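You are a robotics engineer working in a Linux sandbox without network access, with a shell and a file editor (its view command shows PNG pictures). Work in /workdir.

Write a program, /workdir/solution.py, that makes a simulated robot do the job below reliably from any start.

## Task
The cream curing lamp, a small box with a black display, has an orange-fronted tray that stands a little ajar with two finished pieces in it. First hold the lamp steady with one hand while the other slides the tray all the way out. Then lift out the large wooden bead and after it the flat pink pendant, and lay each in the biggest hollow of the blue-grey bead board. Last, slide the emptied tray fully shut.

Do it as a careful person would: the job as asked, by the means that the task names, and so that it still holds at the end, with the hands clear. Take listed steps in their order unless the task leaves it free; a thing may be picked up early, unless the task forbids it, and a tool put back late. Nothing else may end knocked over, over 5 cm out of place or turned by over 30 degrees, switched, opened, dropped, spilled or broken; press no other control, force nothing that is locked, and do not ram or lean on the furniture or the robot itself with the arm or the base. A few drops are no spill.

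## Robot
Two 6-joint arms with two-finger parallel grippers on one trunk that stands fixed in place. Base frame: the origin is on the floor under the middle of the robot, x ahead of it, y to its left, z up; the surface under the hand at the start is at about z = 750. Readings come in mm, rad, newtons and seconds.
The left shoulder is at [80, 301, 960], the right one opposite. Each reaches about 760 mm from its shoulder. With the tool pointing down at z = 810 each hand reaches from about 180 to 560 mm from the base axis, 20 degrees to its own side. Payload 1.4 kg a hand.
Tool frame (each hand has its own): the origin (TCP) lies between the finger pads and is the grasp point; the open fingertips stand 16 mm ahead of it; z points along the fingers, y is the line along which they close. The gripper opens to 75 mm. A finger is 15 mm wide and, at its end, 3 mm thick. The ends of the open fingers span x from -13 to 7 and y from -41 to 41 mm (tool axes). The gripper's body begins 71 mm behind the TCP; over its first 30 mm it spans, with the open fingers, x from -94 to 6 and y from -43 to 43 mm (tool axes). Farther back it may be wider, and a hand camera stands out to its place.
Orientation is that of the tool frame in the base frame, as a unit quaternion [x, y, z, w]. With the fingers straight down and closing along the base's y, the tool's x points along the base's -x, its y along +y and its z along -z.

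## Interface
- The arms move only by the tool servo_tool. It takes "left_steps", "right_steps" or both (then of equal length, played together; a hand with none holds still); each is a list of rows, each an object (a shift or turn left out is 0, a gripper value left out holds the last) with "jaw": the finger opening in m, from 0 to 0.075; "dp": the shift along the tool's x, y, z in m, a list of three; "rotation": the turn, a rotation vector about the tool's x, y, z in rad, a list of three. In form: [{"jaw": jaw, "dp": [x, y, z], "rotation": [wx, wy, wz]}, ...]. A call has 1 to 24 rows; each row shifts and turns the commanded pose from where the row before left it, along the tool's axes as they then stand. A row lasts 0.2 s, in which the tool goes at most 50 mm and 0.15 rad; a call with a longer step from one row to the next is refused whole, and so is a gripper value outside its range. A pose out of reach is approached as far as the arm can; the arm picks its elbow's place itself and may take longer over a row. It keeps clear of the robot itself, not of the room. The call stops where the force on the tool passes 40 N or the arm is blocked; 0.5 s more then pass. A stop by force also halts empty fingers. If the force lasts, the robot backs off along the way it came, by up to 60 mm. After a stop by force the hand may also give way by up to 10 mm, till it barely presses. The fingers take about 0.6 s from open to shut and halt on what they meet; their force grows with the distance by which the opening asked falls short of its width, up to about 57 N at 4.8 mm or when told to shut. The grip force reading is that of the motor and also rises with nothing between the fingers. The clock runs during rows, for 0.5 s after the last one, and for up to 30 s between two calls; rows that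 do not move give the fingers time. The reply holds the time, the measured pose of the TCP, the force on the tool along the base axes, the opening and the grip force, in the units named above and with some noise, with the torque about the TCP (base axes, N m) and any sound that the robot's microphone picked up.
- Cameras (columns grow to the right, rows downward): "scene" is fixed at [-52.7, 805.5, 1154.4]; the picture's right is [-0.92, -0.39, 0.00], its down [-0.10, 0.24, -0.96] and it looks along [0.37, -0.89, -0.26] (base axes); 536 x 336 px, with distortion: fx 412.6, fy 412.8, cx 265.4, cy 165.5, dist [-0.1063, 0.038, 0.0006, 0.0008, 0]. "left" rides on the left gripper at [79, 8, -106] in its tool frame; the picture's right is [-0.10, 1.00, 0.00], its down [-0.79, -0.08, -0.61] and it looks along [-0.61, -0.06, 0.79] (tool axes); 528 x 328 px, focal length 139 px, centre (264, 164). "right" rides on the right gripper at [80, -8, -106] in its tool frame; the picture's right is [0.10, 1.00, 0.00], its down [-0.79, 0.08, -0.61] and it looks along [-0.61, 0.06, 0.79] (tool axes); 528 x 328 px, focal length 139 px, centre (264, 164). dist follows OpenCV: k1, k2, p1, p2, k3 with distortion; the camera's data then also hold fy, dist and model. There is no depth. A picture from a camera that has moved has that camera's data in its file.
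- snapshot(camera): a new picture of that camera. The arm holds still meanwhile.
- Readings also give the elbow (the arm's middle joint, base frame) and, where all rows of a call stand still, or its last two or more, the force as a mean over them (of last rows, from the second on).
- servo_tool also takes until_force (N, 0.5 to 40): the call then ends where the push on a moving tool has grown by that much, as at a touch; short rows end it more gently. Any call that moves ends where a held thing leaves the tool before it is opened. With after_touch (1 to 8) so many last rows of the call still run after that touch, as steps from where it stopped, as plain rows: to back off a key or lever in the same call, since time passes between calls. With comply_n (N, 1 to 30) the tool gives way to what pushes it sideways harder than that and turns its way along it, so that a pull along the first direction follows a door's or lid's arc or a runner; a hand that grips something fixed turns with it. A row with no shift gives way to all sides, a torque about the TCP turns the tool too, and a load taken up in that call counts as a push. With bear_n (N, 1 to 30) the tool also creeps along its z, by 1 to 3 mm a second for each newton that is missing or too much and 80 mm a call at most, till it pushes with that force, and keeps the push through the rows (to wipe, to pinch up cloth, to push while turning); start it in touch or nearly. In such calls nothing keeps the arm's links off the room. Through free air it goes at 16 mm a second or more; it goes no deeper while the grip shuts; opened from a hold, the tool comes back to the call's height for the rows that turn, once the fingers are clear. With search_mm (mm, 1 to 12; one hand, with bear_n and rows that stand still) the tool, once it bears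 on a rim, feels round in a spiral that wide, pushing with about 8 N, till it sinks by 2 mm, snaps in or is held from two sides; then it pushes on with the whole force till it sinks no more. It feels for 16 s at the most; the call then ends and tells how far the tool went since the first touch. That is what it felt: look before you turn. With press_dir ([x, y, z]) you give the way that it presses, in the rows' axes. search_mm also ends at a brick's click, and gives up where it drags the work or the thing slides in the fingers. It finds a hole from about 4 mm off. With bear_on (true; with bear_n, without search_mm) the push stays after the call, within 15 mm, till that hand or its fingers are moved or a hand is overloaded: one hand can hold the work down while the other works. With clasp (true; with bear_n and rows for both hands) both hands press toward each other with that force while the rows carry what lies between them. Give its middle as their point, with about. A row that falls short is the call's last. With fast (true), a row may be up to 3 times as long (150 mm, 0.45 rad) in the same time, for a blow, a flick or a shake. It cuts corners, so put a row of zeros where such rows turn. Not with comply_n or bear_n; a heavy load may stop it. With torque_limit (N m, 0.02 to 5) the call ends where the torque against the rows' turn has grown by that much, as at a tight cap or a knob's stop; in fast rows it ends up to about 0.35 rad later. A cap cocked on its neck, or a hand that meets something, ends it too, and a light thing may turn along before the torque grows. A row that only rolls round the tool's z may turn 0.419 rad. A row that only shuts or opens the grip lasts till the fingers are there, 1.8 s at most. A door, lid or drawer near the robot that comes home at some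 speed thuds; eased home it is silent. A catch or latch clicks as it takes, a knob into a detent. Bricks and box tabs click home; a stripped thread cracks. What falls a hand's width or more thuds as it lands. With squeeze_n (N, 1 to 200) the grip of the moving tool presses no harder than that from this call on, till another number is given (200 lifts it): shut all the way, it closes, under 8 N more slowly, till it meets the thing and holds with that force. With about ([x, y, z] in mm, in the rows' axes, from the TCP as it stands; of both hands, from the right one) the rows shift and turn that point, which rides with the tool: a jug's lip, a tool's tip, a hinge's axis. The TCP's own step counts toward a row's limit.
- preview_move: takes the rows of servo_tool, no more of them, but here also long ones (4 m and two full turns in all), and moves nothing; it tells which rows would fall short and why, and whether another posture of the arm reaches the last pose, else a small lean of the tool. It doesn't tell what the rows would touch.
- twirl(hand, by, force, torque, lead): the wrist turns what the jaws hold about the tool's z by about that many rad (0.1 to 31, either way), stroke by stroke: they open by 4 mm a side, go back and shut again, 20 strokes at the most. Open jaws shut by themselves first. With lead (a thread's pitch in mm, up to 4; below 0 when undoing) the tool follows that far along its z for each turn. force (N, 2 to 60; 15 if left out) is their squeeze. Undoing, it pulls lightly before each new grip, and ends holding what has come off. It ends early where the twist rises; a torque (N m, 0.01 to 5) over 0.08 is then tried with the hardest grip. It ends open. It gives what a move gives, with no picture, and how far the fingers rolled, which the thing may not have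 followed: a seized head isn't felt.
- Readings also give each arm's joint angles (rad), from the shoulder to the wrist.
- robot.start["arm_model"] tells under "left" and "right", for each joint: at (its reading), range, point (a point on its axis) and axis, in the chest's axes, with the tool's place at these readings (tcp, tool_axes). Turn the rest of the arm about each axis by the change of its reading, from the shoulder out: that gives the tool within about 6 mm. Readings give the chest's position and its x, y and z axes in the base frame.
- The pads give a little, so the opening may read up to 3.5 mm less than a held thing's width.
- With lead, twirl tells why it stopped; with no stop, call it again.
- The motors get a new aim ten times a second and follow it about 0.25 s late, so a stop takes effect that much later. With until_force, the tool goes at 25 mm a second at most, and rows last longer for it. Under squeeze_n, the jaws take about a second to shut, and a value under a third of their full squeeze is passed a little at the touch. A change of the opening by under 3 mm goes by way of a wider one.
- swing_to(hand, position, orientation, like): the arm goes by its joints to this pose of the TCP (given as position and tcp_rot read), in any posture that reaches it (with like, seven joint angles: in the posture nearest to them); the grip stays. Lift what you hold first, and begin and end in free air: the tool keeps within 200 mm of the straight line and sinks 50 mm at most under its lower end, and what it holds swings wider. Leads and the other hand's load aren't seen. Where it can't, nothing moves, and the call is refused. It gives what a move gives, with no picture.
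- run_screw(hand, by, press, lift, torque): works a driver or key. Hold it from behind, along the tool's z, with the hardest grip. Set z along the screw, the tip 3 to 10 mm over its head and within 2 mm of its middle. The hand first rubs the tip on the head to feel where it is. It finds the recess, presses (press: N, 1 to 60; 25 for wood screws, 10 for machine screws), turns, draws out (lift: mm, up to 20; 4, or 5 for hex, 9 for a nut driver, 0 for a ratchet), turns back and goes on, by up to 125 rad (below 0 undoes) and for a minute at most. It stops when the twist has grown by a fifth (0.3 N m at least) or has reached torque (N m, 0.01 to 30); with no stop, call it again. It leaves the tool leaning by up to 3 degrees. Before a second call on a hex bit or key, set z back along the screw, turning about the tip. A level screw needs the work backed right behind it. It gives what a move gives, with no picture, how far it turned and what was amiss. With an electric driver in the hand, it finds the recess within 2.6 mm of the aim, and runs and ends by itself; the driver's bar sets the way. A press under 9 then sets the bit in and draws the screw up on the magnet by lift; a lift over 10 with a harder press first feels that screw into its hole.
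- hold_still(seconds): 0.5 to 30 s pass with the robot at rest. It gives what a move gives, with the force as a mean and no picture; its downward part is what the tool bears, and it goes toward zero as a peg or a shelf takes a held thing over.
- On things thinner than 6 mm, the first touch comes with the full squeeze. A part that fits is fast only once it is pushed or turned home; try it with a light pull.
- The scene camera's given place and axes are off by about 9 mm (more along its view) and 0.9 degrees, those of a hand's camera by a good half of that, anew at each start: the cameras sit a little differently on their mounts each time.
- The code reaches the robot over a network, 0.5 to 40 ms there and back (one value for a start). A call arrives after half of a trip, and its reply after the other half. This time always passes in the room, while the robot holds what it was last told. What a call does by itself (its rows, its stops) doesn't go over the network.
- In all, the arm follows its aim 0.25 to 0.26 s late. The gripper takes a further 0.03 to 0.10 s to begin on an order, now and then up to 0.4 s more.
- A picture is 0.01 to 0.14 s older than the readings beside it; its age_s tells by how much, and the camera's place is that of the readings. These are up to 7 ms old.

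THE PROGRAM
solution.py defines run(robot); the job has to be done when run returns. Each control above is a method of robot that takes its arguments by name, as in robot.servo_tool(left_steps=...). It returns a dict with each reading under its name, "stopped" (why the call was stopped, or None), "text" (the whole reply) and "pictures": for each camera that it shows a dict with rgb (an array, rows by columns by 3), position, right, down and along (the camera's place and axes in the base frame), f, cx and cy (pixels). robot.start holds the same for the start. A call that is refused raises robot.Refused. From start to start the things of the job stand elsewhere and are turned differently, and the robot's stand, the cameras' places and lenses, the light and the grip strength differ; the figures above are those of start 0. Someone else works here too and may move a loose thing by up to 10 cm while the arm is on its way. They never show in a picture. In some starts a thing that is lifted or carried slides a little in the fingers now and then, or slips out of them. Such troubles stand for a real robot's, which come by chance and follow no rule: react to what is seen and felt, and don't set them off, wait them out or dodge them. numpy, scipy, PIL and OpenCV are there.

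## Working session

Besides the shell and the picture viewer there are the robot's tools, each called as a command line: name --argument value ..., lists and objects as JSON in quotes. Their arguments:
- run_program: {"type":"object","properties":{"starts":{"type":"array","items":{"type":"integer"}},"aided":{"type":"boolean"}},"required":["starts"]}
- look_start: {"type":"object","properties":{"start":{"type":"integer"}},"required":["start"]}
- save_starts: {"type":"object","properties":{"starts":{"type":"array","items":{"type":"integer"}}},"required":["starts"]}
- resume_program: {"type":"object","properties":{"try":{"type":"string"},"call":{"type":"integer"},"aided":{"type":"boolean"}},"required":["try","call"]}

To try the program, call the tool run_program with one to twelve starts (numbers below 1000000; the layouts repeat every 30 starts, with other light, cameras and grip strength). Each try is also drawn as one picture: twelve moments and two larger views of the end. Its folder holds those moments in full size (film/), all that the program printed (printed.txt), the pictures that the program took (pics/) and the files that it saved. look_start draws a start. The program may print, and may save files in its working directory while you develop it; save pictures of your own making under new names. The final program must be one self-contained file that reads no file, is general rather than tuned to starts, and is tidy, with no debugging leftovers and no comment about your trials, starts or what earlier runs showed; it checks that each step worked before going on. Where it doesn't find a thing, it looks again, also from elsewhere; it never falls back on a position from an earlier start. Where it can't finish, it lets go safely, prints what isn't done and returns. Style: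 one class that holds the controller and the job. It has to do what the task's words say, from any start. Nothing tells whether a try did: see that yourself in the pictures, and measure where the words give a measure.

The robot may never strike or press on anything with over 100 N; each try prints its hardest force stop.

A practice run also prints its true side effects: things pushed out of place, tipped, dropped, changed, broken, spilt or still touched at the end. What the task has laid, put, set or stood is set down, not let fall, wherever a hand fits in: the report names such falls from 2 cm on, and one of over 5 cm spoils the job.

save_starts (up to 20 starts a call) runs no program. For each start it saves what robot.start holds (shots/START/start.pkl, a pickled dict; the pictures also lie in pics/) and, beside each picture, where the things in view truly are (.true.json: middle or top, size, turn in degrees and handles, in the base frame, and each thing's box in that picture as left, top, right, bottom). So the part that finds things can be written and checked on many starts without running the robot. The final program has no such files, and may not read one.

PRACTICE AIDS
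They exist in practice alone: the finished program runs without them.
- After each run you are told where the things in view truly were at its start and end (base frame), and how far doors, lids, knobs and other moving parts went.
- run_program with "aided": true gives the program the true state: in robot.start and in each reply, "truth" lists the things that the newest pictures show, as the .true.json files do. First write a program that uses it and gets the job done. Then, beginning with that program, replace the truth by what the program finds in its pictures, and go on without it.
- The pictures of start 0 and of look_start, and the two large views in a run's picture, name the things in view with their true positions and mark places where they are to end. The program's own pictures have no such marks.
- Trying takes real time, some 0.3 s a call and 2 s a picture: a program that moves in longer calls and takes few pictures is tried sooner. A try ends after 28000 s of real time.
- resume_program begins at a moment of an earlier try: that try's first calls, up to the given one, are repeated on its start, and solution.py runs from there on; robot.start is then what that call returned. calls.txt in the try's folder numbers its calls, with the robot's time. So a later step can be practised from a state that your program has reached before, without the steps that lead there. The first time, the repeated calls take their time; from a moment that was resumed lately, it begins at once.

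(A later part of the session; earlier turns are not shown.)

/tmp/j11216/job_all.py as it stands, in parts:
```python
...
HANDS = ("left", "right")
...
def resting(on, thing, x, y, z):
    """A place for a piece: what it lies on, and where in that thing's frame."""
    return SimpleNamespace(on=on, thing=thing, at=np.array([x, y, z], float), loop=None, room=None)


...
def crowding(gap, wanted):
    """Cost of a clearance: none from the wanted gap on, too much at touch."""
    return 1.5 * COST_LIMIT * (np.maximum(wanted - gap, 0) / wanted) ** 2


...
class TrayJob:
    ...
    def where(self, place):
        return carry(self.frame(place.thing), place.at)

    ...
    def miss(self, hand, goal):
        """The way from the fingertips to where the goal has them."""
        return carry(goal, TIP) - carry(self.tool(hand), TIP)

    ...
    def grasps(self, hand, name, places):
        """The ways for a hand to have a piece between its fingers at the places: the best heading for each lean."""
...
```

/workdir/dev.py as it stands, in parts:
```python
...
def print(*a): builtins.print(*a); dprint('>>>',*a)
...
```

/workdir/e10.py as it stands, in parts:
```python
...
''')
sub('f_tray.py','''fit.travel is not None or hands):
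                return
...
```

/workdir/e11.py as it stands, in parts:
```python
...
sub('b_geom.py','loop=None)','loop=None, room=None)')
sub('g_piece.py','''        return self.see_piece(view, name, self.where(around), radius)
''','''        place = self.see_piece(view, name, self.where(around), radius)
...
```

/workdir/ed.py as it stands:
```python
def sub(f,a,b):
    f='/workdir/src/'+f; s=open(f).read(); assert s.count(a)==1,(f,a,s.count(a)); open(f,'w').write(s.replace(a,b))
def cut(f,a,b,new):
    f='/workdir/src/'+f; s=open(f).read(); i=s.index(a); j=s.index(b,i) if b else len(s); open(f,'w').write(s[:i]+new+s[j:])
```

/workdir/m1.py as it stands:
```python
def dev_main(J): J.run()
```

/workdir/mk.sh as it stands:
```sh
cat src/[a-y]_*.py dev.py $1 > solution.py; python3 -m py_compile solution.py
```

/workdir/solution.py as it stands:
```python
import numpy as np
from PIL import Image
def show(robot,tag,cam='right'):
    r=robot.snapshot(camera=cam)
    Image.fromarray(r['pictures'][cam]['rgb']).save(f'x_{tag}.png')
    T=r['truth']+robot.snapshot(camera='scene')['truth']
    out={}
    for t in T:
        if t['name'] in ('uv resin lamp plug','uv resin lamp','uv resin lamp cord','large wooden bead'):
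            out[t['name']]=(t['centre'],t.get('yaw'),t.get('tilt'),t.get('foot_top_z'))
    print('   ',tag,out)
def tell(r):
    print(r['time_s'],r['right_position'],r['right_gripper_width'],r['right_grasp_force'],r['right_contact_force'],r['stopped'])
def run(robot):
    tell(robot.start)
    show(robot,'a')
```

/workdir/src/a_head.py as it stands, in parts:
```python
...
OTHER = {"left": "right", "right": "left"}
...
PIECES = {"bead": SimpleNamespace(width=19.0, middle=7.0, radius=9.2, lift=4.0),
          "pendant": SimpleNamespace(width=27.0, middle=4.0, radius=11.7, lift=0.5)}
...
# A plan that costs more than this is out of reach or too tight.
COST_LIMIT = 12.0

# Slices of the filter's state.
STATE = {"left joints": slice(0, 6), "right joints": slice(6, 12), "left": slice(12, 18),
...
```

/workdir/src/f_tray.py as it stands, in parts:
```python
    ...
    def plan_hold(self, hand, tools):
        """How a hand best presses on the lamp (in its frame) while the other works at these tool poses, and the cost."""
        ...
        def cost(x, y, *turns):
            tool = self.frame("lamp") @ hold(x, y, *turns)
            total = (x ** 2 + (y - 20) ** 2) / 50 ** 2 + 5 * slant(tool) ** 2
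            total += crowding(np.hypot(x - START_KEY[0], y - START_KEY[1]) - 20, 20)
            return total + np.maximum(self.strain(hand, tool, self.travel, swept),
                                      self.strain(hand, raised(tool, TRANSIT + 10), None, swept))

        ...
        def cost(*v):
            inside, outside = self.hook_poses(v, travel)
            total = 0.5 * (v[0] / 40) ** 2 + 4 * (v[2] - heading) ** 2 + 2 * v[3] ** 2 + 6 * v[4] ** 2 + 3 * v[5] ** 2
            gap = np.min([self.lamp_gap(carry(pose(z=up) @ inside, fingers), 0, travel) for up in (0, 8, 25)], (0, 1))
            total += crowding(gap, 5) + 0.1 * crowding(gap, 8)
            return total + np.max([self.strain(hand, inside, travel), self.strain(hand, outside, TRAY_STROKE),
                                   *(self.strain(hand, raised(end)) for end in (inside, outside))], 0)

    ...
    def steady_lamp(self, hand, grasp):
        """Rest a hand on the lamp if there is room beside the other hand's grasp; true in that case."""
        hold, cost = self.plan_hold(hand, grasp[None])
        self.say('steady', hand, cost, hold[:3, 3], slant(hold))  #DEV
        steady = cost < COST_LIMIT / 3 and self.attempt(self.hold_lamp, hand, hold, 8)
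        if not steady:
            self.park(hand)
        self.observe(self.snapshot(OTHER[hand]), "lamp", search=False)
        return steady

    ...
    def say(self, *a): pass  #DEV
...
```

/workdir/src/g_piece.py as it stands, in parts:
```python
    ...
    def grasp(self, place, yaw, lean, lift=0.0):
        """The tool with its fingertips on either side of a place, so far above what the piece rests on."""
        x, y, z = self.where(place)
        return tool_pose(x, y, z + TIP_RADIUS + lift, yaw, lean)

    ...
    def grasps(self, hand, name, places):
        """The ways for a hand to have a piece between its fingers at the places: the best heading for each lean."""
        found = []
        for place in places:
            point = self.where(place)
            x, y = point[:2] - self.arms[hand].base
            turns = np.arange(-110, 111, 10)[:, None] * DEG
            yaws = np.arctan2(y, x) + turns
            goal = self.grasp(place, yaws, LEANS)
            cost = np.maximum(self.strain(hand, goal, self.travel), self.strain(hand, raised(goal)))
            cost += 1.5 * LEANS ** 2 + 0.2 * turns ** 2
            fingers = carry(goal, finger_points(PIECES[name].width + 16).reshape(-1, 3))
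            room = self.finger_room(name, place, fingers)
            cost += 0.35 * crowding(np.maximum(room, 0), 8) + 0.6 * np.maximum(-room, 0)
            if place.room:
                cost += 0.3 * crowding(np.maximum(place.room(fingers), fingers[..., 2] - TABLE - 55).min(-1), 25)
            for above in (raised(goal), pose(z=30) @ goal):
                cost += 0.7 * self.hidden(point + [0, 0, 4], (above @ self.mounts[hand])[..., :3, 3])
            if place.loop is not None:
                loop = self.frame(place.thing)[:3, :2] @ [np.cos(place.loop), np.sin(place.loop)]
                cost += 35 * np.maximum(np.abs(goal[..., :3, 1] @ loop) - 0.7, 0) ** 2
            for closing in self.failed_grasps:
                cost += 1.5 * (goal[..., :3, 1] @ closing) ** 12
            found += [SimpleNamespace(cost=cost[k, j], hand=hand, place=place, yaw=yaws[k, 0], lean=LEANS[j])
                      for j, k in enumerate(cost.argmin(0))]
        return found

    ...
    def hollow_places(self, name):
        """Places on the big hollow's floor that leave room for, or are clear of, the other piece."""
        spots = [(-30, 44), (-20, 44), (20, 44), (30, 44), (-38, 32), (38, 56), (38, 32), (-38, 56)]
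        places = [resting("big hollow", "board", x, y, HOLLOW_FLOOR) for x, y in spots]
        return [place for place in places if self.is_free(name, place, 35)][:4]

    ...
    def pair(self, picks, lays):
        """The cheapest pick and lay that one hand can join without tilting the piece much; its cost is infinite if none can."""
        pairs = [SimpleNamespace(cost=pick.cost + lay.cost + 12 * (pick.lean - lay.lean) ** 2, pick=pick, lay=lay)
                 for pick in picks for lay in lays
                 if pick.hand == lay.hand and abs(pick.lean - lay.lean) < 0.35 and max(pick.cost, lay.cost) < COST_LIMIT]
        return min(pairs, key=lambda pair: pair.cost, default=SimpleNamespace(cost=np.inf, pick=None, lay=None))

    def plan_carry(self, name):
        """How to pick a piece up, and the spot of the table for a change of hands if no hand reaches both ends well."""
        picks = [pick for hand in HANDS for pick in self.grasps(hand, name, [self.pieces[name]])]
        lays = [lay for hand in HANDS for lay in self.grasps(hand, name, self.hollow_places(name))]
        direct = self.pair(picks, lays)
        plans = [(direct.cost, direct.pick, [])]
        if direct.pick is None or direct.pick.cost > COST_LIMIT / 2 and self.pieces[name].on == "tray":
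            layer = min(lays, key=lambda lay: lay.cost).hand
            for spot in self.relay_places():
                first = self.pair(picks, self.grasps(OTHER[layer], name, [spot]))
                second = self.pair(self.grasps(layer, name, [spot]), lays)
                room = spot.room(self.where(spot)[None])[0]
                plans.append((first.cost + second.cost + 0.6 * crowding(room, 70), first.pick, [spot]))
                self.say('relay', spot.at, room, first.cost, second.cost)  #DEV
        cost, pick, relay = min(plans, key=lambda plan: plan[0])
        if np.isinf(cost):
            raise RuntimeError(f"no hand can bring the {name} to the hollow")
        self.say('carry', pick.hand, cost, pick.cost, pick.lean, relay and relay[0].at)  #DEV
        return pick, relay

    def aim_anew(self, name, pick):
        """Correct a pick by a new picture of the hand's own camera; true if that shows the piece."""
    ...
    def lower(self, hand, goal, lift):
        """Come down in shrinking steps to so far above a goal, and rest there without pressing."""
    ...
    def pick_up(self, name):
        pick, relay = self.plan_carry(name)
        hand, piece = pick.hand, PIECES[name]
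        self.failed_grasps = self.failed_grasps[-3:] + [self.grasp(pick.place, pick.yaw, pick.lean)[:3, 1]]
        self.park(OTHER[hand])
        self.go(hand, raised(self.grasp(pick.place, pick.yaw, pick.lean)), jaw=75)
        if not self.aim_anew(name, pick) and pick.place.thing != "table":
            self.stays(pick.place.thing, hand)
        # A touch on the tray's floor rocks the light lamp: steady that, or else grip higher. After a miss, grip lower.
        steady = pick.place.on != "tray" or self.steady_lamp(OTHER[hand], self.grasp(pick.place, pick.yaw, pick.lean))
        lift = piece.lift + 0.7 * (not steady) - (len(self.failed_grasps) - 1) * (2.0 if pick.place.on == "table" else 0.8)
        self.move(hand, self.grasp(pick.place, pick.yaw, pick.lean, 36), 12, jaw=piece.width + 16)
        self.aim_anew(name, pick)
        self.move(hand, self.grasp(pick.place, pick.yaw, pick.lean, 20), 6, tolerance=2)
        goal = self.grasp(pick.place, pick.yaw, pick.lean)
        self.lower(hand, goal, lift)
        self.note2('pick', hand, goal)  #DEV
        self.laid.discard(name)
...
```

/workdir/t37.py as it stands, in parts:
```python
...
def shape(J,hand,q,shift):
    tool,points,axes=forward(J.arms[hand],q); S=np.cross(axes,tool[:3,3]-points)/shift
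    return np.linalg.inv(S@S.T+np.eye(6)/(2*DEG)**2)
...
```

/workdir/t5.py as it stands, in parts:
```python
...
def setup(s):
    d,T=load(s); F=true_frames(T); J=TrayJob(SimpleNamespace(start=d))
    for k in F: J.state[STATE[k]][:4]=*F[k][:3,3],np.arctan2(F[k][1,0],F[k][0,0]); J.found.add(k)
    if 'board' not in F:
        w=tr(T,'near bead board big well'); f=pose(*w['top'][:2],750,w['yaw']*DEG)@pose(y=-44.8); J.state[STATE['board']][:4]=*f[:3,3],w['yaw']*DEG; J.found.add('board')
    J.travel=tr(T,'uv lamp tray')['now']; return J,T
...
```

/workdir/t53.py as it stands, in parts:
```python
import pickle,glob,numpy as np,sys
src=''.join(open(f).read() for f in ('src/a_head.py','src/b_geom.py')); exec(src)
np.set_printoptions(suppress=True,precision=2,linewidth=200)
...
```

```bash
cd /workdir && cat > t62.py <<'EOF'
from offline import *
from t5 import setup
for st in map(int,sys.argv[1:]):
    J,T=setup(st); J.travel=95.; J.pieces={}
    out=[]
    for y in (32,44,56):
        out.append(' '.join('%5.1f'%min([99]+[l.cost for h in HANDS for l in J.grasps(h,'pendant',[resting('big hollow','board',x,y,4)])]) for x in (-38,-30,-20,-10,0,10,20,30,38)))
    if max(float(v) for v in out[1].split()[1:-1])>3.5: print(st); print('\n'.join(out),flush=True)
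EOF
(python3 t62.py $(seq 0 14) > /tmp/a.txt &  python3 t62.py $(seq 15 29) > /tmp/b.txt; wait); cat /tmp/a.txt /tmp/b.txt
```

```text
5
  1.0   0.2   0.1   0.1   0.1   0.1   0.1   2.5   4.1
  0.4   0.1   0.2   0.2   0.3   0.4   0.6   4.0   5.3
  7.1   3.2   0.4   0.4   0.6   0.6   1.6   3.2  11.1
23
 16.7   6.0   5.3   5.3   5.3   2.6   0.9   0.6   1.4
 13.7   6.3   6.0   5.2   2.8   0.6   0.2   0.2   1.1
 13.0  11.7  10.9   7.1   2.7   1.4   0.8   3.5   7.4
```

```bash
cd /workdir && python3 - <<'EOF'
from ed import *
sub('a_head.py','''COST_LIMIT = 12.0
''','''COST_LIMIT = 12.0
HOLD_LIMIT = 6.0
''')
sub('f_tray.py','steady = cost < COST_LIMIT / 3 and','steady = cost < HOLD_LIMIT and')
sub('g_piece.py','''                      for j, k in enumerate(cost.argmin(0))]''','''                      for j, k in enumerate(cost.argmin(0)) if cost[k, j] < COST_LIMIT]''')
sub('g_piece.py','''                 for pick in picks for lay in lays
                 if pick.hand == lay.hand and abs(pick.lean - lay.lean) < 0.35 and max(pick.cost, lay.cost) < COST_LIMIT]''','''                 for pick in picks for lay in lays if pick.hand == lay.hand and abs(pick.lean - lay.lean) < 0.35]''')
cut('g_piece.py','    def plan_carry(','        cost, pick, relay = min(','''    def plan_carry(self, name):
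        """How to pick a piece up, and the spot of the table for a change of hands if no hand serves both ends well."""
        place = self.pieces[name]
        picks = [pick for hand in HANDS for pick in self.grasps(hand, name, [place])]
        lays = [lay for hand in HANDS for lay in self.grasps(hand, name, self.hollow_places(name))]
        # A touch on the tray rocks the light lamp and tugs at its cord, so the other hand needs room to steady it.
        for pick in picks if place.on == "tray" else []:
            hold = self.plan_hold(OTHER[pick.hand], self.grasp(place, pick.yaw, pick.lean)[None])[1]
            pick.cost += hold / 2 if hold < HOLD_LIMIT - 1 else COST_LIMIT
        direct = self.pair(picks, lays)
        plans = [(direct.cost, direct.pick, [])]
        if direct.pick is None or direct.pick.cost > 0.75 * COST_LIMIT and place.on == "tray":
            for spot in self.relay_places():
                there = [grasp for hand in HANDS for grasp in self.grasps(hand, name, [spot])]
                room = spot.room(self.where(spot)[None])[0]
                for hand in HANDS:
                    first = self.pair([pick for pick in picks if pick.hand == hand], there)
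                    second = self.pair(there, [lay for lay in lays if lay.hand != hand])
                    plans.append((first.cost + second.cost + 0.6 * crowding(room, 70), first.pick, [spot]))
                    if np.isfinite(first.cost + second.cost): self.say('relay', hand, spot.at, room, first.cost, second.cost)  #DEV
''')
sub('g_piece.py','''        # A touch on the tray's floor rocks the light lamp: steady that, or else grip higher. After a miss, grip lower.
''','''        # Grip higher if the lamp is not steadied, and lower after a miss.
''')
sub('g_piece.py','spots = [(-30, 44), (-20, 44), (20, 44), (30, 44), (-38, 32)','spots = [(-30, 44), (-20, 44), (20, 44), (30, 44), (-8, 40), (8, 40), (-38, 32)')
EOF
cat > t63.py <<'EOF'
from offline import *
from t5 import setup
for st in map(int,sys.argv[1:]):
    J,T=setup(st); J.travel=95.
    J.pieces={'bead':resting('tray','lamp',-22,-117,14),'pendant':resting('tray','lamp',15,-115,14)}; J.pieces['pendant'].loop=np.pi/2
    def relay_places():
        P=[resting('table','table',x,y,0) for x,y in((420,0),(470,-30),(380,-50))]
        for p in P: p.room=lambda pts:np.full(pts.shape[:-1],70.)
        return P
    J.relay_places=relay_places
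    S=[]; J.say=lambda *a:S.append(a)
    out='%2d'%st
    for name in PIECES:
        t=time.time(); pick,relay=J.plan_carry(name); t=time.time()-t
        hc=J.plan_hold(OTHER[pick.hand],J.grasp(pick.place,pick.yaw,pick.lean)[None])[1]
        out+=' | %s %-5s %-5s total %4.1f pick %4.1f lean %4.1f hold %5.1f cpu %.0f'%(name[0],pick.hand,'relay' if relay else '',S[-1][2],pick.cost,pick.lean,hc,t)
        J.pieces[name]=resting('big hollow','board',30,44,4)
    print(out,flush=True)
EOF
(python3 t63.py $(seq 0 14) > /tmp/a.txt &  python3 t63.py $(seq 15 29) > /tmp/b.txt; wait); cat /tmp/a.txt /tmp/b.txt
```

```text
 0 | b right       total  4.6 pick  4.0 lean  0.6 hold   1.4 cpu 2 | p right       total  6.2 pick  5.8 lean  0.5 hold   0.9 cpu 3
 1 | b left        total  1.9 pick  1.3 lean  0.4 hold   1.7 cpu 2 | p left        total  3.7 pick  1.5 lean  0.3 hold   1.5 cpu 2
 2 | b left  relay total  0.6 pick  0.5 lean  0.1 hold   0.6 cpu 3 | p left  relay total  1.8 pick  1.3 lean  0.4 hold   0.6 cpu 3
 3 | b left        total  1.1 pick  0.5 lean  0.4 hold   0.5 cpu 2 | p left        total  2.1 pick  1.5 lean  0.4 hold   0.4 cpu 2
 4 | b left  relay total  3.5 pick  0.6 lean -0.1 hold   0.4 cpu 4 | p right       total  5.7 pick  5.2 lean  0.4 hold   3.1 cpu 3
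 5 | b right       total  2.7 pick  2.5 lean  0.3 hold   4.5 cpu 2 | p right       total  9.4 pick  9.0 lean  0.5 hold   5.1 cpu 3
 6 | b right       total  0.3 pick  0.3 lean  0.1 hold   0.3 cpu 3 | p right       total  1.2 pick  1.1 lean  0.3 hold   0.5 cpu 3
 7 | b left  relay total  2.3 pick  1.7 lean  0.1 hold   2.6 cpu 2 | p left  relay total  3.6 pick  2.5 lean  0.4 hold   3.1 cpu 2
 8 | b right       total  0.4 pick  0.3 lean  0.2 hold   0.2 cpu 3 | p right       total  1.3 pick  1.1 lean  0.3 hold   0.5 cpu 3
 9 | b right       total  0.6 pick  0.6 lean -0.0 hold   0.2 cpu 4 | p right       total  1.2 pick  1.1 lean  0.3 hold   0.5 cpu 4
10 | b right       total  2.0 pick  1.7 lean  0.4 hold   3.0 cpu 4 | p right       total  2.8 pick  2.6 lean  0.3 hold   2.4 cpu 5
11 | b right       total  1.1 pick  1.0 lean  0.3 hold   0.3 cpu 4 | p right       total  1.2 pick  1.1 lean  0.3 hold   0.5 cpu 4
12 | b left  relay total  1.8 pick  1.4 lean  0.2 hold   2.4 cpu 2 | p left  relay total  2.5 pick  2.1 lean  0.3 hold   2.5 cpu 2
13 | b left  relay total  0.5 pick  0.3 lean  0.2 hold   0.3 cpu 2 | p left  relay total  1.9 pick  1.4 lean  0.3 hold   1.0 cpu 3
14 | b right       total  3.4 pick  2.5 lean  0.3 hold   2.0 cpu 3 | p right       total  2.8 pick  1.5 lean  0.4 hold   1.1 cpu 4
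15 | b left        total  4.3 pick  0.4 lean  0.3 hold   0.5 cpu 3 | p left  relay total  1.5 pick  1.3 lean  0.3 hold   0.6 cpu 3
16 | b right       total  6.1 pick  5.5 lean  0.6 hold   2.1 cpu 3 | p right       total  3.2 pick  2.8 lean  0.5 hold   2.8 cpu 3
17 | b right       total  3.4 pick  3.1 lean  0.4 hold   5.0 cpu 3 | p left  relay total  5.3 pick  2.0 lean  0.2 hold   1.9 cpu 3
18 | b right       total  4.8 pick  4.5 lean  0.5 hold   2.0 cpu 3 | p right       total  1.9 pick  1.7 lean  0.4 hold   2.5 cpu 3
19 | b right       total  2.3 pick  2.0 lean  0.5 hold   1.8 cpu 3 | p right       total  2.0 pick  1.8 lean  0.4 hold   2.2 cpu 3
20 | b left  relay total  0.7 pick  0.2 lean  0.2 hold   0.3 cpu 4 | p left  relay total  1.7 pick  1.2 lean  0.3 hold   0.6 cpu 4
21 | b right       total  1.5 pick  0.5 lean  0.4 hold   0.2 cpu 3 | p right       total  2.8 pick  1.2 lean  0.4 hold   0.3 cpu 3
22 | b right       total  2.4 pick  1.8 lean -0.1 hold   2.2 cpu 3 | p left  relay total  5.1 pick  1.6 lean  0.4 hold   0.4 cpu 4
23 | b right       total  2.2 pick  2.1 lean -0.1 hold   2.0 cpu 4 | p left  relay total  8.5 pick  1.6 lean  0.3 hold   1.2 cpu 5
24 | b left        total  0.4 pick  0.2 lean  0.2 hold   0.2 cpu 2 | p left        total  1.5 pick  1.3 lean  0.4 hold   0.4 cpu 3
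25 | b right       total  6.9 pick  6.3 lean  0.6 hold   4.7 cpu 3 | p right       total  7.5 pick  7.1 lean  0.5 hold   3.1 cpu 3
26 | b right       total  0.4 pick  0.4 lean  0.1 hold   0.3 cpu 4 | p right       total  1.2 pick  1.1 lean  0.3 hold   0.5 cpu 4
27 | b left  relay total  0.7 pick  0.3 lean  0.3 hold   0.3 cpu 4 | p left  relay total  1.7 pick  1.3 lean  0.3 hold   0.4 cpu 5
28 | b left        total  3.6 pick  2.3 lean  0.5 hold   2.3 cpu 3 | p left        total  4.4 pick  2.8 lean  0.4 hold   4.3 cpu 3
29 | b right       total  0.3 pick  0.2 lean -0.0 hold   0.2 cpu 4 | p right       total  1.3 pick  1.1 lean  0.3 hold   0.5 cpu 4
```

```bash
cd /workdir && sh mk.sh m1.py
```

```text
(no output)
```

run_program --starts '[327,323,320,302,317,304,315,310]' --aided true

```text
start 327: the program ran to its end; ended at 448 s after 225 calls; force stops 0; side effects: none; picture: runs/050_start327/film.png
truly, at the start (base frame, mm): uv resin lamp middle [322.0, -11.0, 790.0], turned 153.0 degrees; uv lamp tray middle [341.0, 27.0, 768.0], slid to 20.0 (shut 0.0, open 95.0); large wooden bead middle [361.0, 17.0, 771.0], turned 153.0 degrees; near bead board big well top [274.0, -395.0, 754.0], turned -180.0 degrees; resin pendant middle [325.0, 29.0, 766.0], turned 153.0 degrees; uv lamp start key middle [300.0, 34.0, 829.0], slid to -0.0 (shut 0.0, open 2.0); uv resin lamp plug middle [281.0, -137.0, 771.0], turned -134.0 degrees; uv resin lamp cord middle [303.0, -133.0, 770.0]; white triangle scoop middle [368.0, -307.0, 770.0], turned 26.0 degrees; near bead board middle [274.0, -350.0, 757.0], turned -180.0 degrees; clear elastic spool middle [175.0, -332.0, 770.0], turned 180.0 degrees; metal bangle middle [555.0, -117.0, 753.0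], turned -135.0 degrees; resin pendant middle [613.0, -41.0, 752.0], turned -105.0 degrees; cleaner start key middle [660.0, -224.0, 801.0], slid to -0.0 (shut 0.0, open 2.0)
truly, at the end (base frame, mm): uv resin lamp middle [322.0, -10.0, 790.0], turned 153.0 degrees; uv lamp tray middle [332.0, 9.0, 768.0], slid to -0.0 (shut 0.0, open 95.0); large wooden bead middle [296.0, -395.0, 761.0], turned 86.0 degrees; near bead board big well top [274.0, -395.0, 754.0], turned -180.0 degrees; resin pendant middle [252.0, -398.0, 756.0], turned 147.0 degrees; near bead board middle [274.0, -350.0, 757.0], turned -180.0 degrees; clear elastic spool middle [176.0, -332.0, 770.0], turned 180.0 degrees; white triangle scoop middle [368.0, -307.0, 770.0], turned 26.0 degrees; pouch drawstring middle [211.0, -540.0, 753.0]; hair claw jaw middle [142.0, -532.0, 767.0], turned to -0.0 degrees (shut 0.0, open 38.0); orange segment hair claw middle [144.0, -530.0, 757.0], turned -135.0 degrees; cotton drawstring pouch middle [143.0, -543.0, 752.0], its own corners [[133.0, -467.0, 756.0], [65.0, -538.0, 756.0], [144.0, -616.0, 750.0], [211.0, -557.0, 752.0]], 100% lying open; pouch drawstring middle [124.0, -614.0, 752.0]; uv resin lamp plug middle [281.0, -137.0, 771.0], turned -134.0 degrees; long steel tweezers middle [530.0, -531.0, 780.0], turned 2.0 degrees; uv resin lamp cord middle [303.0, -133.0, 770.0]
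truly, parts that move: uv lamp tray slides from 0 (shut) to 95 (open) mm: 20 at the start, -0 to 95 on the way, -0 at the end; uv lamp start key slides from 0 (shut) to 2 (open) mm: -0 at the start, -0 to -0 on the way, -0 at the end; cleaner start key slides from 0 (shut) to 2 (open) mm: -0 at the start, -0 to -0 on the way, -0 at the end; tweezer arm turns from 0 (shut) to 8 (open) degrees: -0 at the start, -0 to -0 on the way, -0 at the end; hair claw jaw turns from 0 (shut) to 38 (open) degrees: -0 at the start, -0 to -0 on the way, -0 at the end; dial turns from 0 (shut) to 355 (open) degrees: 0 at the start, 0 to 0 on the way, 0 at the end; cleaner lid turns from 0 (shut) to 102 (open) degrees: -0 at the start, -0 to -0 on the way, -0 at the end
Trouble: the pendant has come down on something.
The job is done.

start 323: the program ran to its end; ended at 288 s after 141 calls; force stops 0; side effects: none; picture: runs/050_start323/film.png
truly, at the start (base frame, mm): uv resin lamp middle [273.0, -35.0, 790.0], turned 118.0 degrees; uv lamp tray middle [310.0, -15.0, 768.0], slid to 20.0 (shut 0.0, open 95.0); large wooden bead middle [320.0, -35.0, 771.0], turned 118.0 degrees; near bead board big well top [218.0, -365.0, 754.0], turned -35.0 degrees; resin pendant middle [298.0, -5.0, 766.0], turned 118.0 degrees; uv lamp start key middle [280.0, 14.0, 829.0], slid to -0.0 (shut 0.0, open 2.0); uv resin lamp plug middle [194.0, -149.0, 771.0], turned -134.0 degrees; uv resin lamp cord middle [214.0, -148.0, 770.0]; clear elastic spool middle [263.0, -472.0, 770.0], turned -35.0 degrees; near bead board middle [192.0, -402.0, 757.0], turned -35.0 degrees; metal bangle middle [520.0, -152.0, 753.0], turned -135.0 degrees; cleaner start key middle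 [624.0, -260.0, 801.0], slid to -0.0 (shut 0.0, open 2.0); long steel tweezers middle [495.0, -566.0, 780.0], turned 2.0 degrees; pouch drawstring middle [176.0, -576.0, 753.0]; tweezer arm middle [494.0, -577.0, 780.0], turned to -0.0 degrees (shut 0.0, open 8.0); pine bead tray middle [484.0, -574.0, 763.0], turned -135.0 degrees
truly, at the end (base frame, mm): uv resin lamp middle [273.0, -35.0, 790.0], turned 118.0 degrees; uv lamp tray middle [293.0, -25.0, 768.0], slid to -0.0 (shut 0.0, open 95.0); large wooden bead middle [243.0, -381.0, 761.0], turned 127.0 degrees; near bead board big well top [218.0, -365.0, 754.0], turned -34.0 degrees; resin pendant middle [206.0, -364.0, 756.0], turned 103.0 degrees; clear elastic spool middle [263.0, -472.0, 770.0], turned -35.0 degrees; near bead board middle [192.0, -402.0, 757.0], turned -34.0 degrees; pouch drawstring middle [176.0, -576.0, 753.0]; hair claw jaw middle [107.0, -567.0, 767.0], turned to -0.0 degrees (shut 0.0, open 38.0); orange segment hair claw middle [109.0, -566.0, 757.0], turned -135.0 degrees; cotton drawstring pouch middle [108.0, -579.0, 752.0], its own corners [[98.0, -502.0, 756.0], [30.0, -573.0, 756.0], [108.0, -652.0, 750.0], [175.0, -592.0, 752.0]], 100% lying open; long steel tweezers middle [495.0, -566.0, 780.0], turned 2.0 degrees; uv resin lamp plug middle [194.0, -149.0, 771.0], turned -134.0 degrees; tweezer arm middle [494.0, -577.0, 780.0], turned to -0.0 degrees (shut 0.0, open 8.0); uv resin lamp cord middle [214.0, -148.0, 770.0]; pine bead tray middle [484.0, -574.0, 763.0], turned -135.0 degrees
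truly, parts that move: uv lamp tray slides from 0 (shut) to 95 (open) mm: 20 at the start, -0 to 95 on the way, -0 at the end; uv lamp start key slides from 0 (shut) to 2 (open) mm: -0 at the start, -0 to -0 on the way, -0 at the end; cleaner start key slides from 0 (shut) to 2 (open) mm: -0 at the start, -0 to -0 on the way, -0 at the end; tweezer arm turns from 0 (shut) to 8 (open) degrees: -0 at the start, -0 to -0 on the way, -0 at the end; hair claw jaw turns from 0 (shut) to 38 (open) degrees: -0 at the start, -0 to -0 on the way, -0 at the end; cleaner lid turns from 0 (shut) to 102 (open) degrees: -0 at the start, -0 to -0 on the way, -0 at the end; dial turns from 0 (shut) to 355 (open) degrees: 0 at the start, 0 to 0 on the way, 0 at the end
The job is done.

start 320: the program ran to its end; ended at 404 s after 204 calls; force stops 0; side effects: none; picture: runs/050_start320/film.png
truly, at the start (base frame, mm): uv resin lamp middle [330.0, -59.0, 790.0], turned 159.0 degrees; uv lamp tray middle [345.0, -20.0, 768.0], slid to 20.0 (shut 0.0, open 95.0); large wooden bead middle [366.0, -27.0, 771.0], turned 159.0 degrees; near bead board big well top [307.0, -316.0, 754.0], turned -34.0 degrees; resin pendant middle [329.0, -19.0, 766.0], turned 159.0 degrees; uv resin lamp plug middle [301.0, -185.0, 771.0], turned -125.0 degrees; uv resin lamp cord middle [313.0, -179.0, 774.0]; uv lamp start key middle [303.0, -17.0, 829.0], slid to -0.0 (shut 0.0, open 2.0); white triangle scoop middle [180.0, -336.0, 770.0], turned 172.0 degrees; near bead board middle [282.0, -353.0, 757.0], turned -34.0 degrees; clear elastic spool middle [354.0, -423.0, 770.0], turned -34.0 degrees; metal bangle middle [555.0, -117.0, 753.0], turned -135.0 degrees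; resin pendant middle [613.0, -41.0, 752.0], turned -105.0 degrees; cleaner start key middle [660.0, -224.0, 801.0], slid to -0.0 (shut 0.0, open 2.0); resin pendant middle [645.0, -24.0, 752.0], turned -130.0 degrees
truly, at the end (base frame, mm): uv resin lamp middle [330.0, -59.0, 790.0], turned 159.0 degrees; uv lamp tray middle [338.0, -38.0, 768.0], slid to -0.0 (shut 0.0, open 95.0); large wooden bead middle [331.0, -333.0, 761.0], turned 101.0 degrees; near bead board big well top [307.0, -316.0, 754.0], turned -34.0 degrees; resin pendant middle [300.0, -317.0, 756.0], turned -161.0 degrees; near bead board middle [282.0, -353.0, 757.0], turned -34.0 degrees; clear elastic spool middle [354.0, -423.0, 770.0], turned -34.0 degrees; white triangle scoop middle [180.0, -336.0, 770.0], turned 172.0 degrees; pouch drawstring middle [211.0, -540.0, 753.0]; hair claw jaw middle [142.0, -532.0, 767.0], turned to -0.0 degrees (shut 0.0, open 38.0); orange segment hair claw middle [144.0, -530.0, 757.0], turned -135.0 degrees; cotton drawstring pouch middle [143.0, -543.0, 752.0], its own corners [[133.0, -467.0, 756.0], [65.0, -538.0, 756.0], [144.0, -616.0, 750.0], [211.0, -556.0, 752.0]], 100% lying open; uv resin lamp plug middle [301.0, -185.0, 771.0], turned -125.0 degrees; uv resin lamp cord middle [313.0, -179.0, 774.0]; pouch drawstring middle [124.0, -614.0, 752.0]; long steel tweezers middle [530.0, -531.0, 780.0], turned 2.0 degrees
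truly, parts that move: uv lamp tray slides from 0 (shut) to 95 (open) mm: 20 at the start, -0 to 95 on the way, -0 at the end; uv lamp start key slides from 0 (shut) to 2 (open) mm: -0 at the start, -0 to -0 on the way, -0 at the end; cleaner start key slides from 0 (shut) to 2 (open) mm: -0 at the start, -0 to -0 on the way, -0 at the end; hair claw jaw turns from 0 (shut) to 38 (open) degrees: -0 at the start, -0 to -0 on the way, -0 at the end; tweezer arm turns from 0 (shut) to 8 (open) degrees: -0 at the start, -0 to -0 on the way, -0 at the end; cleaner lid turns from 0 (shut) to 102 (open) degrees: -0 at the start, -0 to -0 on the way, -0 at the end; dial turns from 0 (shut) to 355 (open) degrees: 0 at the start, 0 to 0 on the way, 0 at the end
The job is done.

start 302: the program ran to its end; ended at 483 s after 242 calls; force stops 0; side effects: none; picture: runs/050_start302/film.png
truly, at the start (base frame, mm): uv resin lamp middle [336.0, 67.0, 790.0], turned -148.0 degrees; uv lamp tray middle [314.0, 102.0, 768.0], slid to 20.0 (shut 0.0, open 95.0); large wooden bead middle [332.0, 114.0, 771.0], turned -148.0 degrees; near bead board big well top [518.0, -226.0, 754.0], turned -162.0 degrees; resin pendant middle [304.0, 90.0, 766.0], turned -148.0 degrees; uv lamp start key middle [286.0, 71.0, 829.0], slid to -0.0 (shut 0.0, open 2.0); uv resin lamp plug middle [412.0, -35.0, 771.0], turned -79.0 degrees; uv resin lamp cord middle [417.0, -22.0, 775.0]; clear elastic spool middle [405.0, -196.0, 770.0], turned -163.0 degrees; near bead board middle [504.0, -183.0, 757.0], turned -162.0 degrees; metal bangle middle [575.0, 210.0, 753.0], turned -90.0 degrees; white triangle scoop middle [581.0, -114.0, 770.0], turned 44.0 degrees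; resin pendant middle [563.0, 304.0, 752.0], turned -60.0 degrees; resin pendant middle [573.0, 339.0, 752.0], turned -85.0 degrees
truly, at the end (base frame, mm): uv resin lamp middle [336.0, 67.0, 790.0], turned -148.0 degrees; uv lamp tray middle [324.0, 85.0, 768.0], slid to -0.0 (shut 0.0, open 95.0); large wooden bead middle [489.0, -235.0, 761.0], turned 172.0 degrees; near bead board big well top [518.0, -226.0, 754.0], turned -162.0 degrees; resin pendant middle [524.0, -217.0, 756.0], turned -34.0 degrees; clear elastic spool middle [405.0, -196.0, 770.0], turned -163.0 degrees; lid middle [555.0, -525.0, 815.0], turned -90.0 degrees; jar of blue pony beads middle [555.0, -525.0, 784.0], turned -90.0 degrees; lid middle [555.0, -600.0, 815.0], turned -90.0 degrees; hair claw jaw middle [576.0, -376.0, 767.0], turned to -0.0 degrees (shut 0.0, open 38.0); uv lamp start key middle [286.0, 71.0, 829.0], slid to -0.0 (shut 0.0, open 2.0); orange segment hair claw middle [577.0, -373.0, 757.0], turned -90.0 degrees; cotton drawstring pouch middle [585.0, -383.0, 752.0], its own corners [[524.0, -336.0, 756.0], [526.0, -434.0, 756.0], [637.0, -434.0, 750.0], [642.0, -345.0, 752.0]], 100% lying open; jar of lilac round beads middle [555.0, -600.0, 784.0], turned -90.0 degrees; near bead board middle [504.0, -183.0, 757.0], turned -162.0 degrees; resin pendant middle [573.0, 339.0, 752.0], turned -85.0 degrees
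truly, parts that move: uv lamp tray slides from 0 (shut) to 95 (open) mm: 20 at the start, -0 to 95 on the way, -0 at the end; uv lamp start key slides from 0 (shut) to 2 (open) mm: -0 at the start, -0 to -0 on the way, -0 at the end; dial turns from 0 (shut) to 355 (open) degrees: 0 at the start, 0 to 0 on the way, 0 at the end; hair claw jaw turns from 0 (shut) to 38 (open) degrees: -0 at the start, -0 to -0 on the way, -0 at the end; cleaner start key slides from 0 (shut) to 2 (open) mm: -0 at the start, -0 to -0 on the way, -0 at the end; tweezer arm turns from 0 (shut) to 8 (open) degrees: -0 at the start, -0 to -0 on the way, -0 at the end
Trouble: the fingers missed the pendant.
The job is done.

start 317: the program ran to its end; ended at 400 s after 183 calls; force stops 0; side effects: none; picture: runs/050_start317/film.png
truly, at the start (base frame, mm): uv resin lamp middle [300.0, 28.0, 790.0], turned 134.0 degrees; uv lamp tray middle [330.0, 57.0, 768.0], slid to 20.0 (shut 0.0, open 95.0); large wooden bead middle [346.0, 41.0, 771.0], turned 134.0 degrees; near bead board big well top [572.0, -141.0, 754.0], turned -79.0 degrees; resin pendant middle [316.0, 64.0, 766.0], turned 134.0 degrees; uv lamp start key middle [294.0, 78.0, 829.0], slid to -0.0 (shut 0.0, open 2.0); uv resin lamp plug middle [290.0, -106.0, 771.0], turned -90.0 degrees; uv resin lamp cord middle [243.0, -74.0, 779.0]; metal bangle middle [525.0, 210.0, 753.0], turned -90.0 degrees; resin pendant middle [513.0, 304.0, 752.0], turned -60.0 degrees; resin pendant middle [523.0, 339.0, 752.0], turned -85.0 degrees; white triangle scoop middle [468.0, -66.0, 770.0], turned 128.0 degrees; near bead board middle [528.0, -150.0, 757.0], turned -79.0 degrees; clear elastic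 spool middle [530.0, -250.0, 770.0], turned -79.0 degrees; cleaner lid middle [759.0, 250.0, 858.0], turned to -0.0 degrees (shut 0.0, open 102.0)
truly, at the end (base frame, mm): uv resin lamp middle [300.0, 28.0, 790.0], turned 134.0 degrees; uv lamp tray middle [316.0, 43.0, 768.0], slid to -0.0 (shut 0.0, open 95.0); large wooden bead middle [565.0, -123.0, 761.0], turned 36.0 degrees; near bead board big well top [572.0, -141.0, 754.0], turned -79.0 degrees; resin pendant middle [575.0, -166.0, 756.0], turned 172.0 degrees; lid middle [505.0, -525.0, 815.0], turned -90.0 degrees; jar of blue pony beads middle [505.0, -525.0, 784.0], turned -90.0 degrees; hair claw jaw middle [526.0, -376.0, 767.0], turned to -0.0 degrees (shut 0.0, open 38.0); lid middle [505.0, -600.0, 815.0], turned -90.0 degrees; orange segment hair claw middle [527.0, -373.0, 757.0], turned -90.0 degrees; cotton drawstring pouch middle [535.0, -383.0, 752.0], its own corners [[474.0, -336.0, 756.0], [476.0, -434.0, 756.0], [587.0, -434.0, 750.0], [592.0, -345.0, 752.0]], 100% lying open; jar of lilac round beads middle [505.0, -600.0, 784.0], turned -90.0 degrees; uv resin lamp plug middle [290.0, -106.0, 771.0], turned -90.0 degrees; resin pendant middle [523.0, 339.0, 752.0], turned -85.0 degrees; clear elastic spool middle [530.0, -250.0, 770.0], turned -79.0 degrees; resin pendant middle [513.0, 304.0, 752.0], turned -60.0 degrees
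truly, parts that move: uv lamp tray slides from 0 (shut) to 95 (open) mm: 20 at the start, -0 to 95 on the way, -0 at the end; uv lamp start key slides from 0 (shut) to 2 (open) mm: -0 at the start, -0 to -0 on the way, -0 at the end; cleaner lid turns from 0 (shut) to 102 (open) degrees: -0 at the start, -0 to -0 on the way, -0 at the end; dial turns from 0 (shut) to 355 (open) degrees: 0 at the start, 0 to 0 on the way, 0 at the end; hair claw jaw turns from 0 (shut) to 38 (open) degrees: -0 at the start, -0 to -0 on the way, -0 at the end; tweezer arm turns from 0 (shut) to 8 (open) degrees: -0 at the start, -0 to -0 on the way, -0 at the end; cleaner start key slides from 0 (shut) to 2 (open) mm: -0 at the start, -0 to -0 on the way, -0 at the end
The job is done.

start 304: the program ran to its end; ended at 354 s after 187 calls; force stops 0; side effects: none; picture: runs/050_start304/film.png
truly, at the start (base frame, mm): uv resin lamp middle [346.0, -50.0, 790.0], turned -147.0 degrees; uv lamp tray middle [324.0, -14.0, 768.0], slid to 20.0 (shut 0.0, open 95.0); large wooden bead middle [342.0, -2.0, 771.0], turned -147.0 degrees; near bead board big well top [274.0, -318.0, 754.0], turned -2.0 degrees; resin pendant middle [314.0, -27.0, 766.0], turned -147.0 degrees; uv lamp start key middle [297.0, -46.0, 829.0], slid to -0.0 (shut 0.0, open 2.0); clear elastic spool middle [370.0, -385.0, 770.0], turned -3.0 degrees; near bead board middle [272.0, -363.0, 757.0], turned -2.0 degrees; white triangle scoop middle [176.0, -402.0, 770.0], turned -156.0 degrees; uv resin lamp cord middle [465.0, -81.0, 774.0]; metal bangle middle [555.0, -187.0, 753.0], turned -135.0 degrees; uv resin lamp plug middle [537.0, -84.0, 771.0], turned -136.0 degrees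; cleaner start key middle [660.0, -295.0, 801.0], slid to -0.0 (shut 0.0, open 2.0); resin pendant middle [613.0, -112.0, 752.0], turned -105.0 degrees; resin pendant middle [645.0, -95.0, 752.0], turned -130.0 degrees; pouch drawstring middle [211.0, -611.0, 753.0]
truly, at the end (base frame, mm): uv resin lamp middle [347.0, -49.0, 790.0], turned -147.0 degrees; uv lamp tray middle [335.0, -31.0, 768.0], slid to -0.0 (shut 0.0, open 95.0); large wooden bead middle [301.0, -317.0, 761.0], turned 27.0 degrees; near bead board big well top [274.0, -318.0, 754.0], turned -2.0 degrees; resin pendant middle [250.0, -313.0, 756.0], turned 70.0 degrees; white triangle scoop middle [176.0, -402.0, 770.0], turned -156.0 degrees; near bead board middle [272.0, -363.0, 757.0], turned -2.0 degrees; clear elastic spool middle [370.0, -385.0, 770.0], turned -3.0 degrees; hair claw jaw middle [142.0, -602.0, 767.0], turned to -0.0 degrees (shut 0.0, open 38.0); pouch drawstring middle [211.0, -611.0, 753.0]; orange segment hair claw middle [144.0, -601.0, 757.0], turned -135.0 degrees; cotton drawstring pouch middle [143.0, -614.0, 752.0], its own corners [[133.0, -537.0, 756.0], [65.0, -608.0, 756.0], [144.0, -687.0, 750.0], [211.0, -627.0, 752.0]], 100% lying open; pouch drawstring middle [124.0, -684.0, 752.0]; lid middle [21.0, -693.0, 815.0], turned -135.0 degrees; long steel tweezers middle [530.0, -602.0, 780.0], turned 2.0 degrees; brown bead strand middle [177.0, -743.0, 760.0]
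truly, parts that move: uv lamp tray slides from 0 (shut) to 95 (open) mm: 20 at the start, -0 to 95 on the way, -0 at the end; uv lamp start key slides from 0 (shut) to 2 (open) mm: -0 at the start, -0 to -0 on the way, -0 at the end; cleaner start key slides from 0 (shut) to 2 (open) mm: -0 at the start, -0 to -0 on the way, -0 at the end; tweezer arm turns from 0 (shut) to 8 (open) degrees: -0 at the start, -0 to -0 on the way, -0 at the end; hair claw jaw turns from 0 (shut) to 38 (open) degrees: -0 at the start, -0 to -0 on the way, -0 at the end; dial turns from 0 (shut) to 355 (open) degrees: 0 at the start, 0 to 0 on the way, 0 at the end
Trouble: the bead is no longer where it was.
The job is done.

start 315: the program ran to its end; ended at 381 s after 190 calls; force stops 0; side effects: none; picture: runs/050_start315/film.png
truly, at the start (base frame, mm): uv resin lamp middle [288.0, 51.0, 790.0], turned 173.0 degrees; uv lamp tray middle [293.0, 93.0, 768.0], slid to 20.1 (shut 0.0, open 95.0); large wooden bead middle [315.0, 90.0, 771.0], turned 172.0 degrees; near bead board big well top [457.0, -191.0, 754.0], turned -173.0 degrees; resin pendant middle [278.0, 89.0, 766.0], turned 172.0 degrees; uv resin lamp plug middle [382.0, -6.0, 778.0], turned -103.0 degrees; uv resin lamp cord middle [359.0, -25.0, 763.0]; clear elastic spool middle [352.0, -140.0, 770.0], turned -173.0 degrees; uv lamp start key middle [252.0, 86.0, 829.0], slid to -0.0 (shut 0.0, open 2.0); near bead board middle [452.0, -146.0, 757.0], turned -173.0 degrees; white triangle scoop middle [540.0, -92.0, 770.0], turned 33.0 degrees; metal bangle middle [525.0, 260.0, 753.0], turned -90.0 degrees; hair claw jaw middle [526.0, -326.0, 767.0], turned to -0.0 degrees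 (shut 0.0, open 38.0); orange segment hair claw middle [527.0, -323.0, 757.0], turned -90.0 degrees; cotton drawstring pouch middle [535.0, -333.0, 752.0], its own corners [[474.0, -286.0, 756.0], [476.0, -384.0, 756.0], [587.0, -384.0, 750.0], [592.0, -295.0, 752.0]], 100% lying open; resin pendant middle [513.0, 354.0, 752.0], turned -60.0 degrees
truly, at the end (base frame, mm): uv resin lamp middle [289.0, 51.0, 790.0], turned 173.0 degrees; uv lamp tray middle [291.0, 73.0, 768.0], slid to -0.0 (shut 0.0, open 95.0); large wooden bead middle [439.0, -196.0, 761.0], turned 116.0 degrees; near bead board big well top [458.0, -191.0, 754.0], turned -173.0 degrees; resin pendant middle [483.0, -190.0, 756.0], turned 142.0 degrees; lid middle [505.0, -475.0, 815.0], turned -90.0 degrees; lid middle [505.0, -550.0, 815.0], turned -90.0 degrees; jar of blue pony beads middle [505.0, -475.0, 784.0], turned -90.0 degrees; jar of lilac round beads middle [505.0, -550.0, 784.0], turned -90.0 degrees; resin pendant middle [513.0, 354.0, 752.0], turned -60.0 degrees; resin pendant middle [523.0, 389.0, 752.0], turned -85.0 degrees; hair claw jaw middle [526.0, -326.0, 767.0], turned to -0.0 degrees (shut 0.0, open 38.0); uv lamp start key middle [253.0, 85.0, 829.0], slid to -0.0 (shut 0.0, open 2.0); clear elastic spool middle [352.0, -140.0, 770.0], turned -173.0 degrees; orange segment hair claw middle [527.0, -323.0, 757.0], turned -90.0 degrees; cotton drawstring pouch middle [535.0, -333.0, 752.0], its own corners [[474.0, -286.0, 756.0], [476.0, -384.0, 756.0], [587.0, -384.0, 750.0], [592.0, -295.0, 752.0]], 100% lying open
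truly, parts that move: uv lamp tray slides from 0 (shut) to 95 (open) mm: 20.1 at the start, -0 to 95 on the way, -0 at the end; uv lamp start key slides from 0 (shut) to 2 (open) mm: -0 at the start, -0 to -0 on the way, -0 at the end; hair claw jaw turns from 0 (shut) to 38 (open) degrees: -0 at the start, -0 to -0 on the way, -0 at the end; dial turns from 0 (shut) to 355 (open) degrees: 0 at the start, 0 to 0 on the way, 0 at the end; cleaner start key slides from 0 (shut) to 2 (open) mm: -0 at the start, -0 to -0 on the way, -0 at the end
The job is done.

start 310: the program ran to its end; ended at 281 s after 142 calls; force stops 0; side effects: none; picture: runs/050_start310/film.png
truly, at the start (base frame, mm): uv resin lamp middle [416.0, -58.0, 790.0], turned -123.0 degrees; uv lamp tray middle [381.0, -35.0, 768.0], slid to 20.0 (shut 0.0, open 95.0); large wooden bead middle [393.0, -17.0, 771.0], turned -123.0 degrees; near bead board big well top [298.0, -399.0, 754.0], turned 36.0 degrees; resin pendant middle [377.0, -50.0, 766.0], turned -123.0 degrees; clear elastic spool middle [415.0, -392.0, 770.0], turned 36.0 degrees; near bead board middle [325.0, -435.0, 757.0], turned 36.0 degrees; white triangle scoop middle [273.0, -525.0, 770.0], turned -118.0 degrees; pouch drawstring middle [282.0, -611.0, 753.0]; hair claw jaw middle [213.0, -602.0, 767.0], turned to -0.0 degrees (shut 0.0, open 38.0); uv lamp start key middle [369.0, -75.0, 829.0], slid to -0.0 (shut 0.0, open 2.0); cotton drawstring pouch middle [214.0, -614.0, 752.0], its own corners [[204.0, -537.0, 756.0], [136.0, -608.0, 756.0], [215.0, -687.0, 750.0], [281.0, -627.0, 752.0]], 100% lying open; long steel tweezers middle [601.0, -602.0, 780.0], turned 2.0 degrees;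 pine bead tray middle [590.0, -609.0, 763.0], turned -135.0 degrees; metal bangle middle [626.0, -187.0, 753.0], turned -135.0 degrees; uv resin lamp cord middle [541.0, -57.0, 779.0]
truly, at the end (base frame, mm): uv resin lamp middle [416.0, -58.0, 790.0], turned -123.0 degrees; uv lamp tray middle [397.0, -46.0, 768.0], slid to -0.0 (shut 0.0, open 95.0); large wooden bead middle [318.0, -389.0, 761.0], turned 136.0 degrees; near bead board big well top [298.0, -399.0, 754.0], turned 36.0 degrees; resin pendant middle [282.0, -413.0, 756.0], turned -170.0 degrees; near bead board middle [325.0, -435.0, 757.0], turned 36.0 degrees; white triangle scoop middle [273.0, -525.0, 770.0], turned -118.0 degrees; clear elastic spool middle [415.0, -392.0, 770.0], turned 36.0 degrees; hair claw jaw middle [213.0, -602.0, 767.0], turned to -0.0 degrees (shut 0.0, open 38.0); orange segment hair claw middle [215.0, -601.0, 757.0], turned -135.0 degrees; cotton drawstring pouch middle [214.0, -614.0, 752.0], its own corners [[204.0, -537.0, 756.0], [136.0, -608.0, 756.0], [215.0, -687.0, 750.0], [281.0, -627.0, 752.0]], 100% lying open; lid middle [92.0, -693.0, 815.0], turned -135.0 degrees; pouch drawstring middle [195.0, -684.0, 752.0]; jar of blue pony beads middle [92.0, -693.0, 784.0], turned -135.0 degrees; uv lamp start key middle [369.0, -75.0, 829.0], slid to -0.0 (shut 0.0, open 2.0); lid middle [39.0, -746.0, 815.0], turned -135.0 degrees
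truly, parts that move: uv lamp tray slides from 0 (shut) to 95 (open) mm: 20 at the start, -0 to 95 on the way, -0 at the end; hair claw jaw turns from 0 (shut) to 38 (open) degrees: -0 at the start, -0 to -0 on the way, -0 at the end; uv lamp start key slides from 0 (shut) to 2 (open) mm: -0 at the start, -0 to -0 on the way, -0 at the end; cleaner start key slides from 0 (shut) to 2 (open) mm: -0 at the start, -0 to -0 on the way, -0 at the end; cleaner lid turns from 0 (shut) to 102 (open) degrees: -0 at the start, -0 to -0 on the way, -0 at the end; dial turns from 0 (shut) to 355 (open) degrees: 0 at the start, 0 to 0 on the way, 0 at the end; tweezer arm turns from 0 (shut) to 8 (open) degrees: -0 at the start, -0 to -0 on the way, -0 at the end
The job is done.
```

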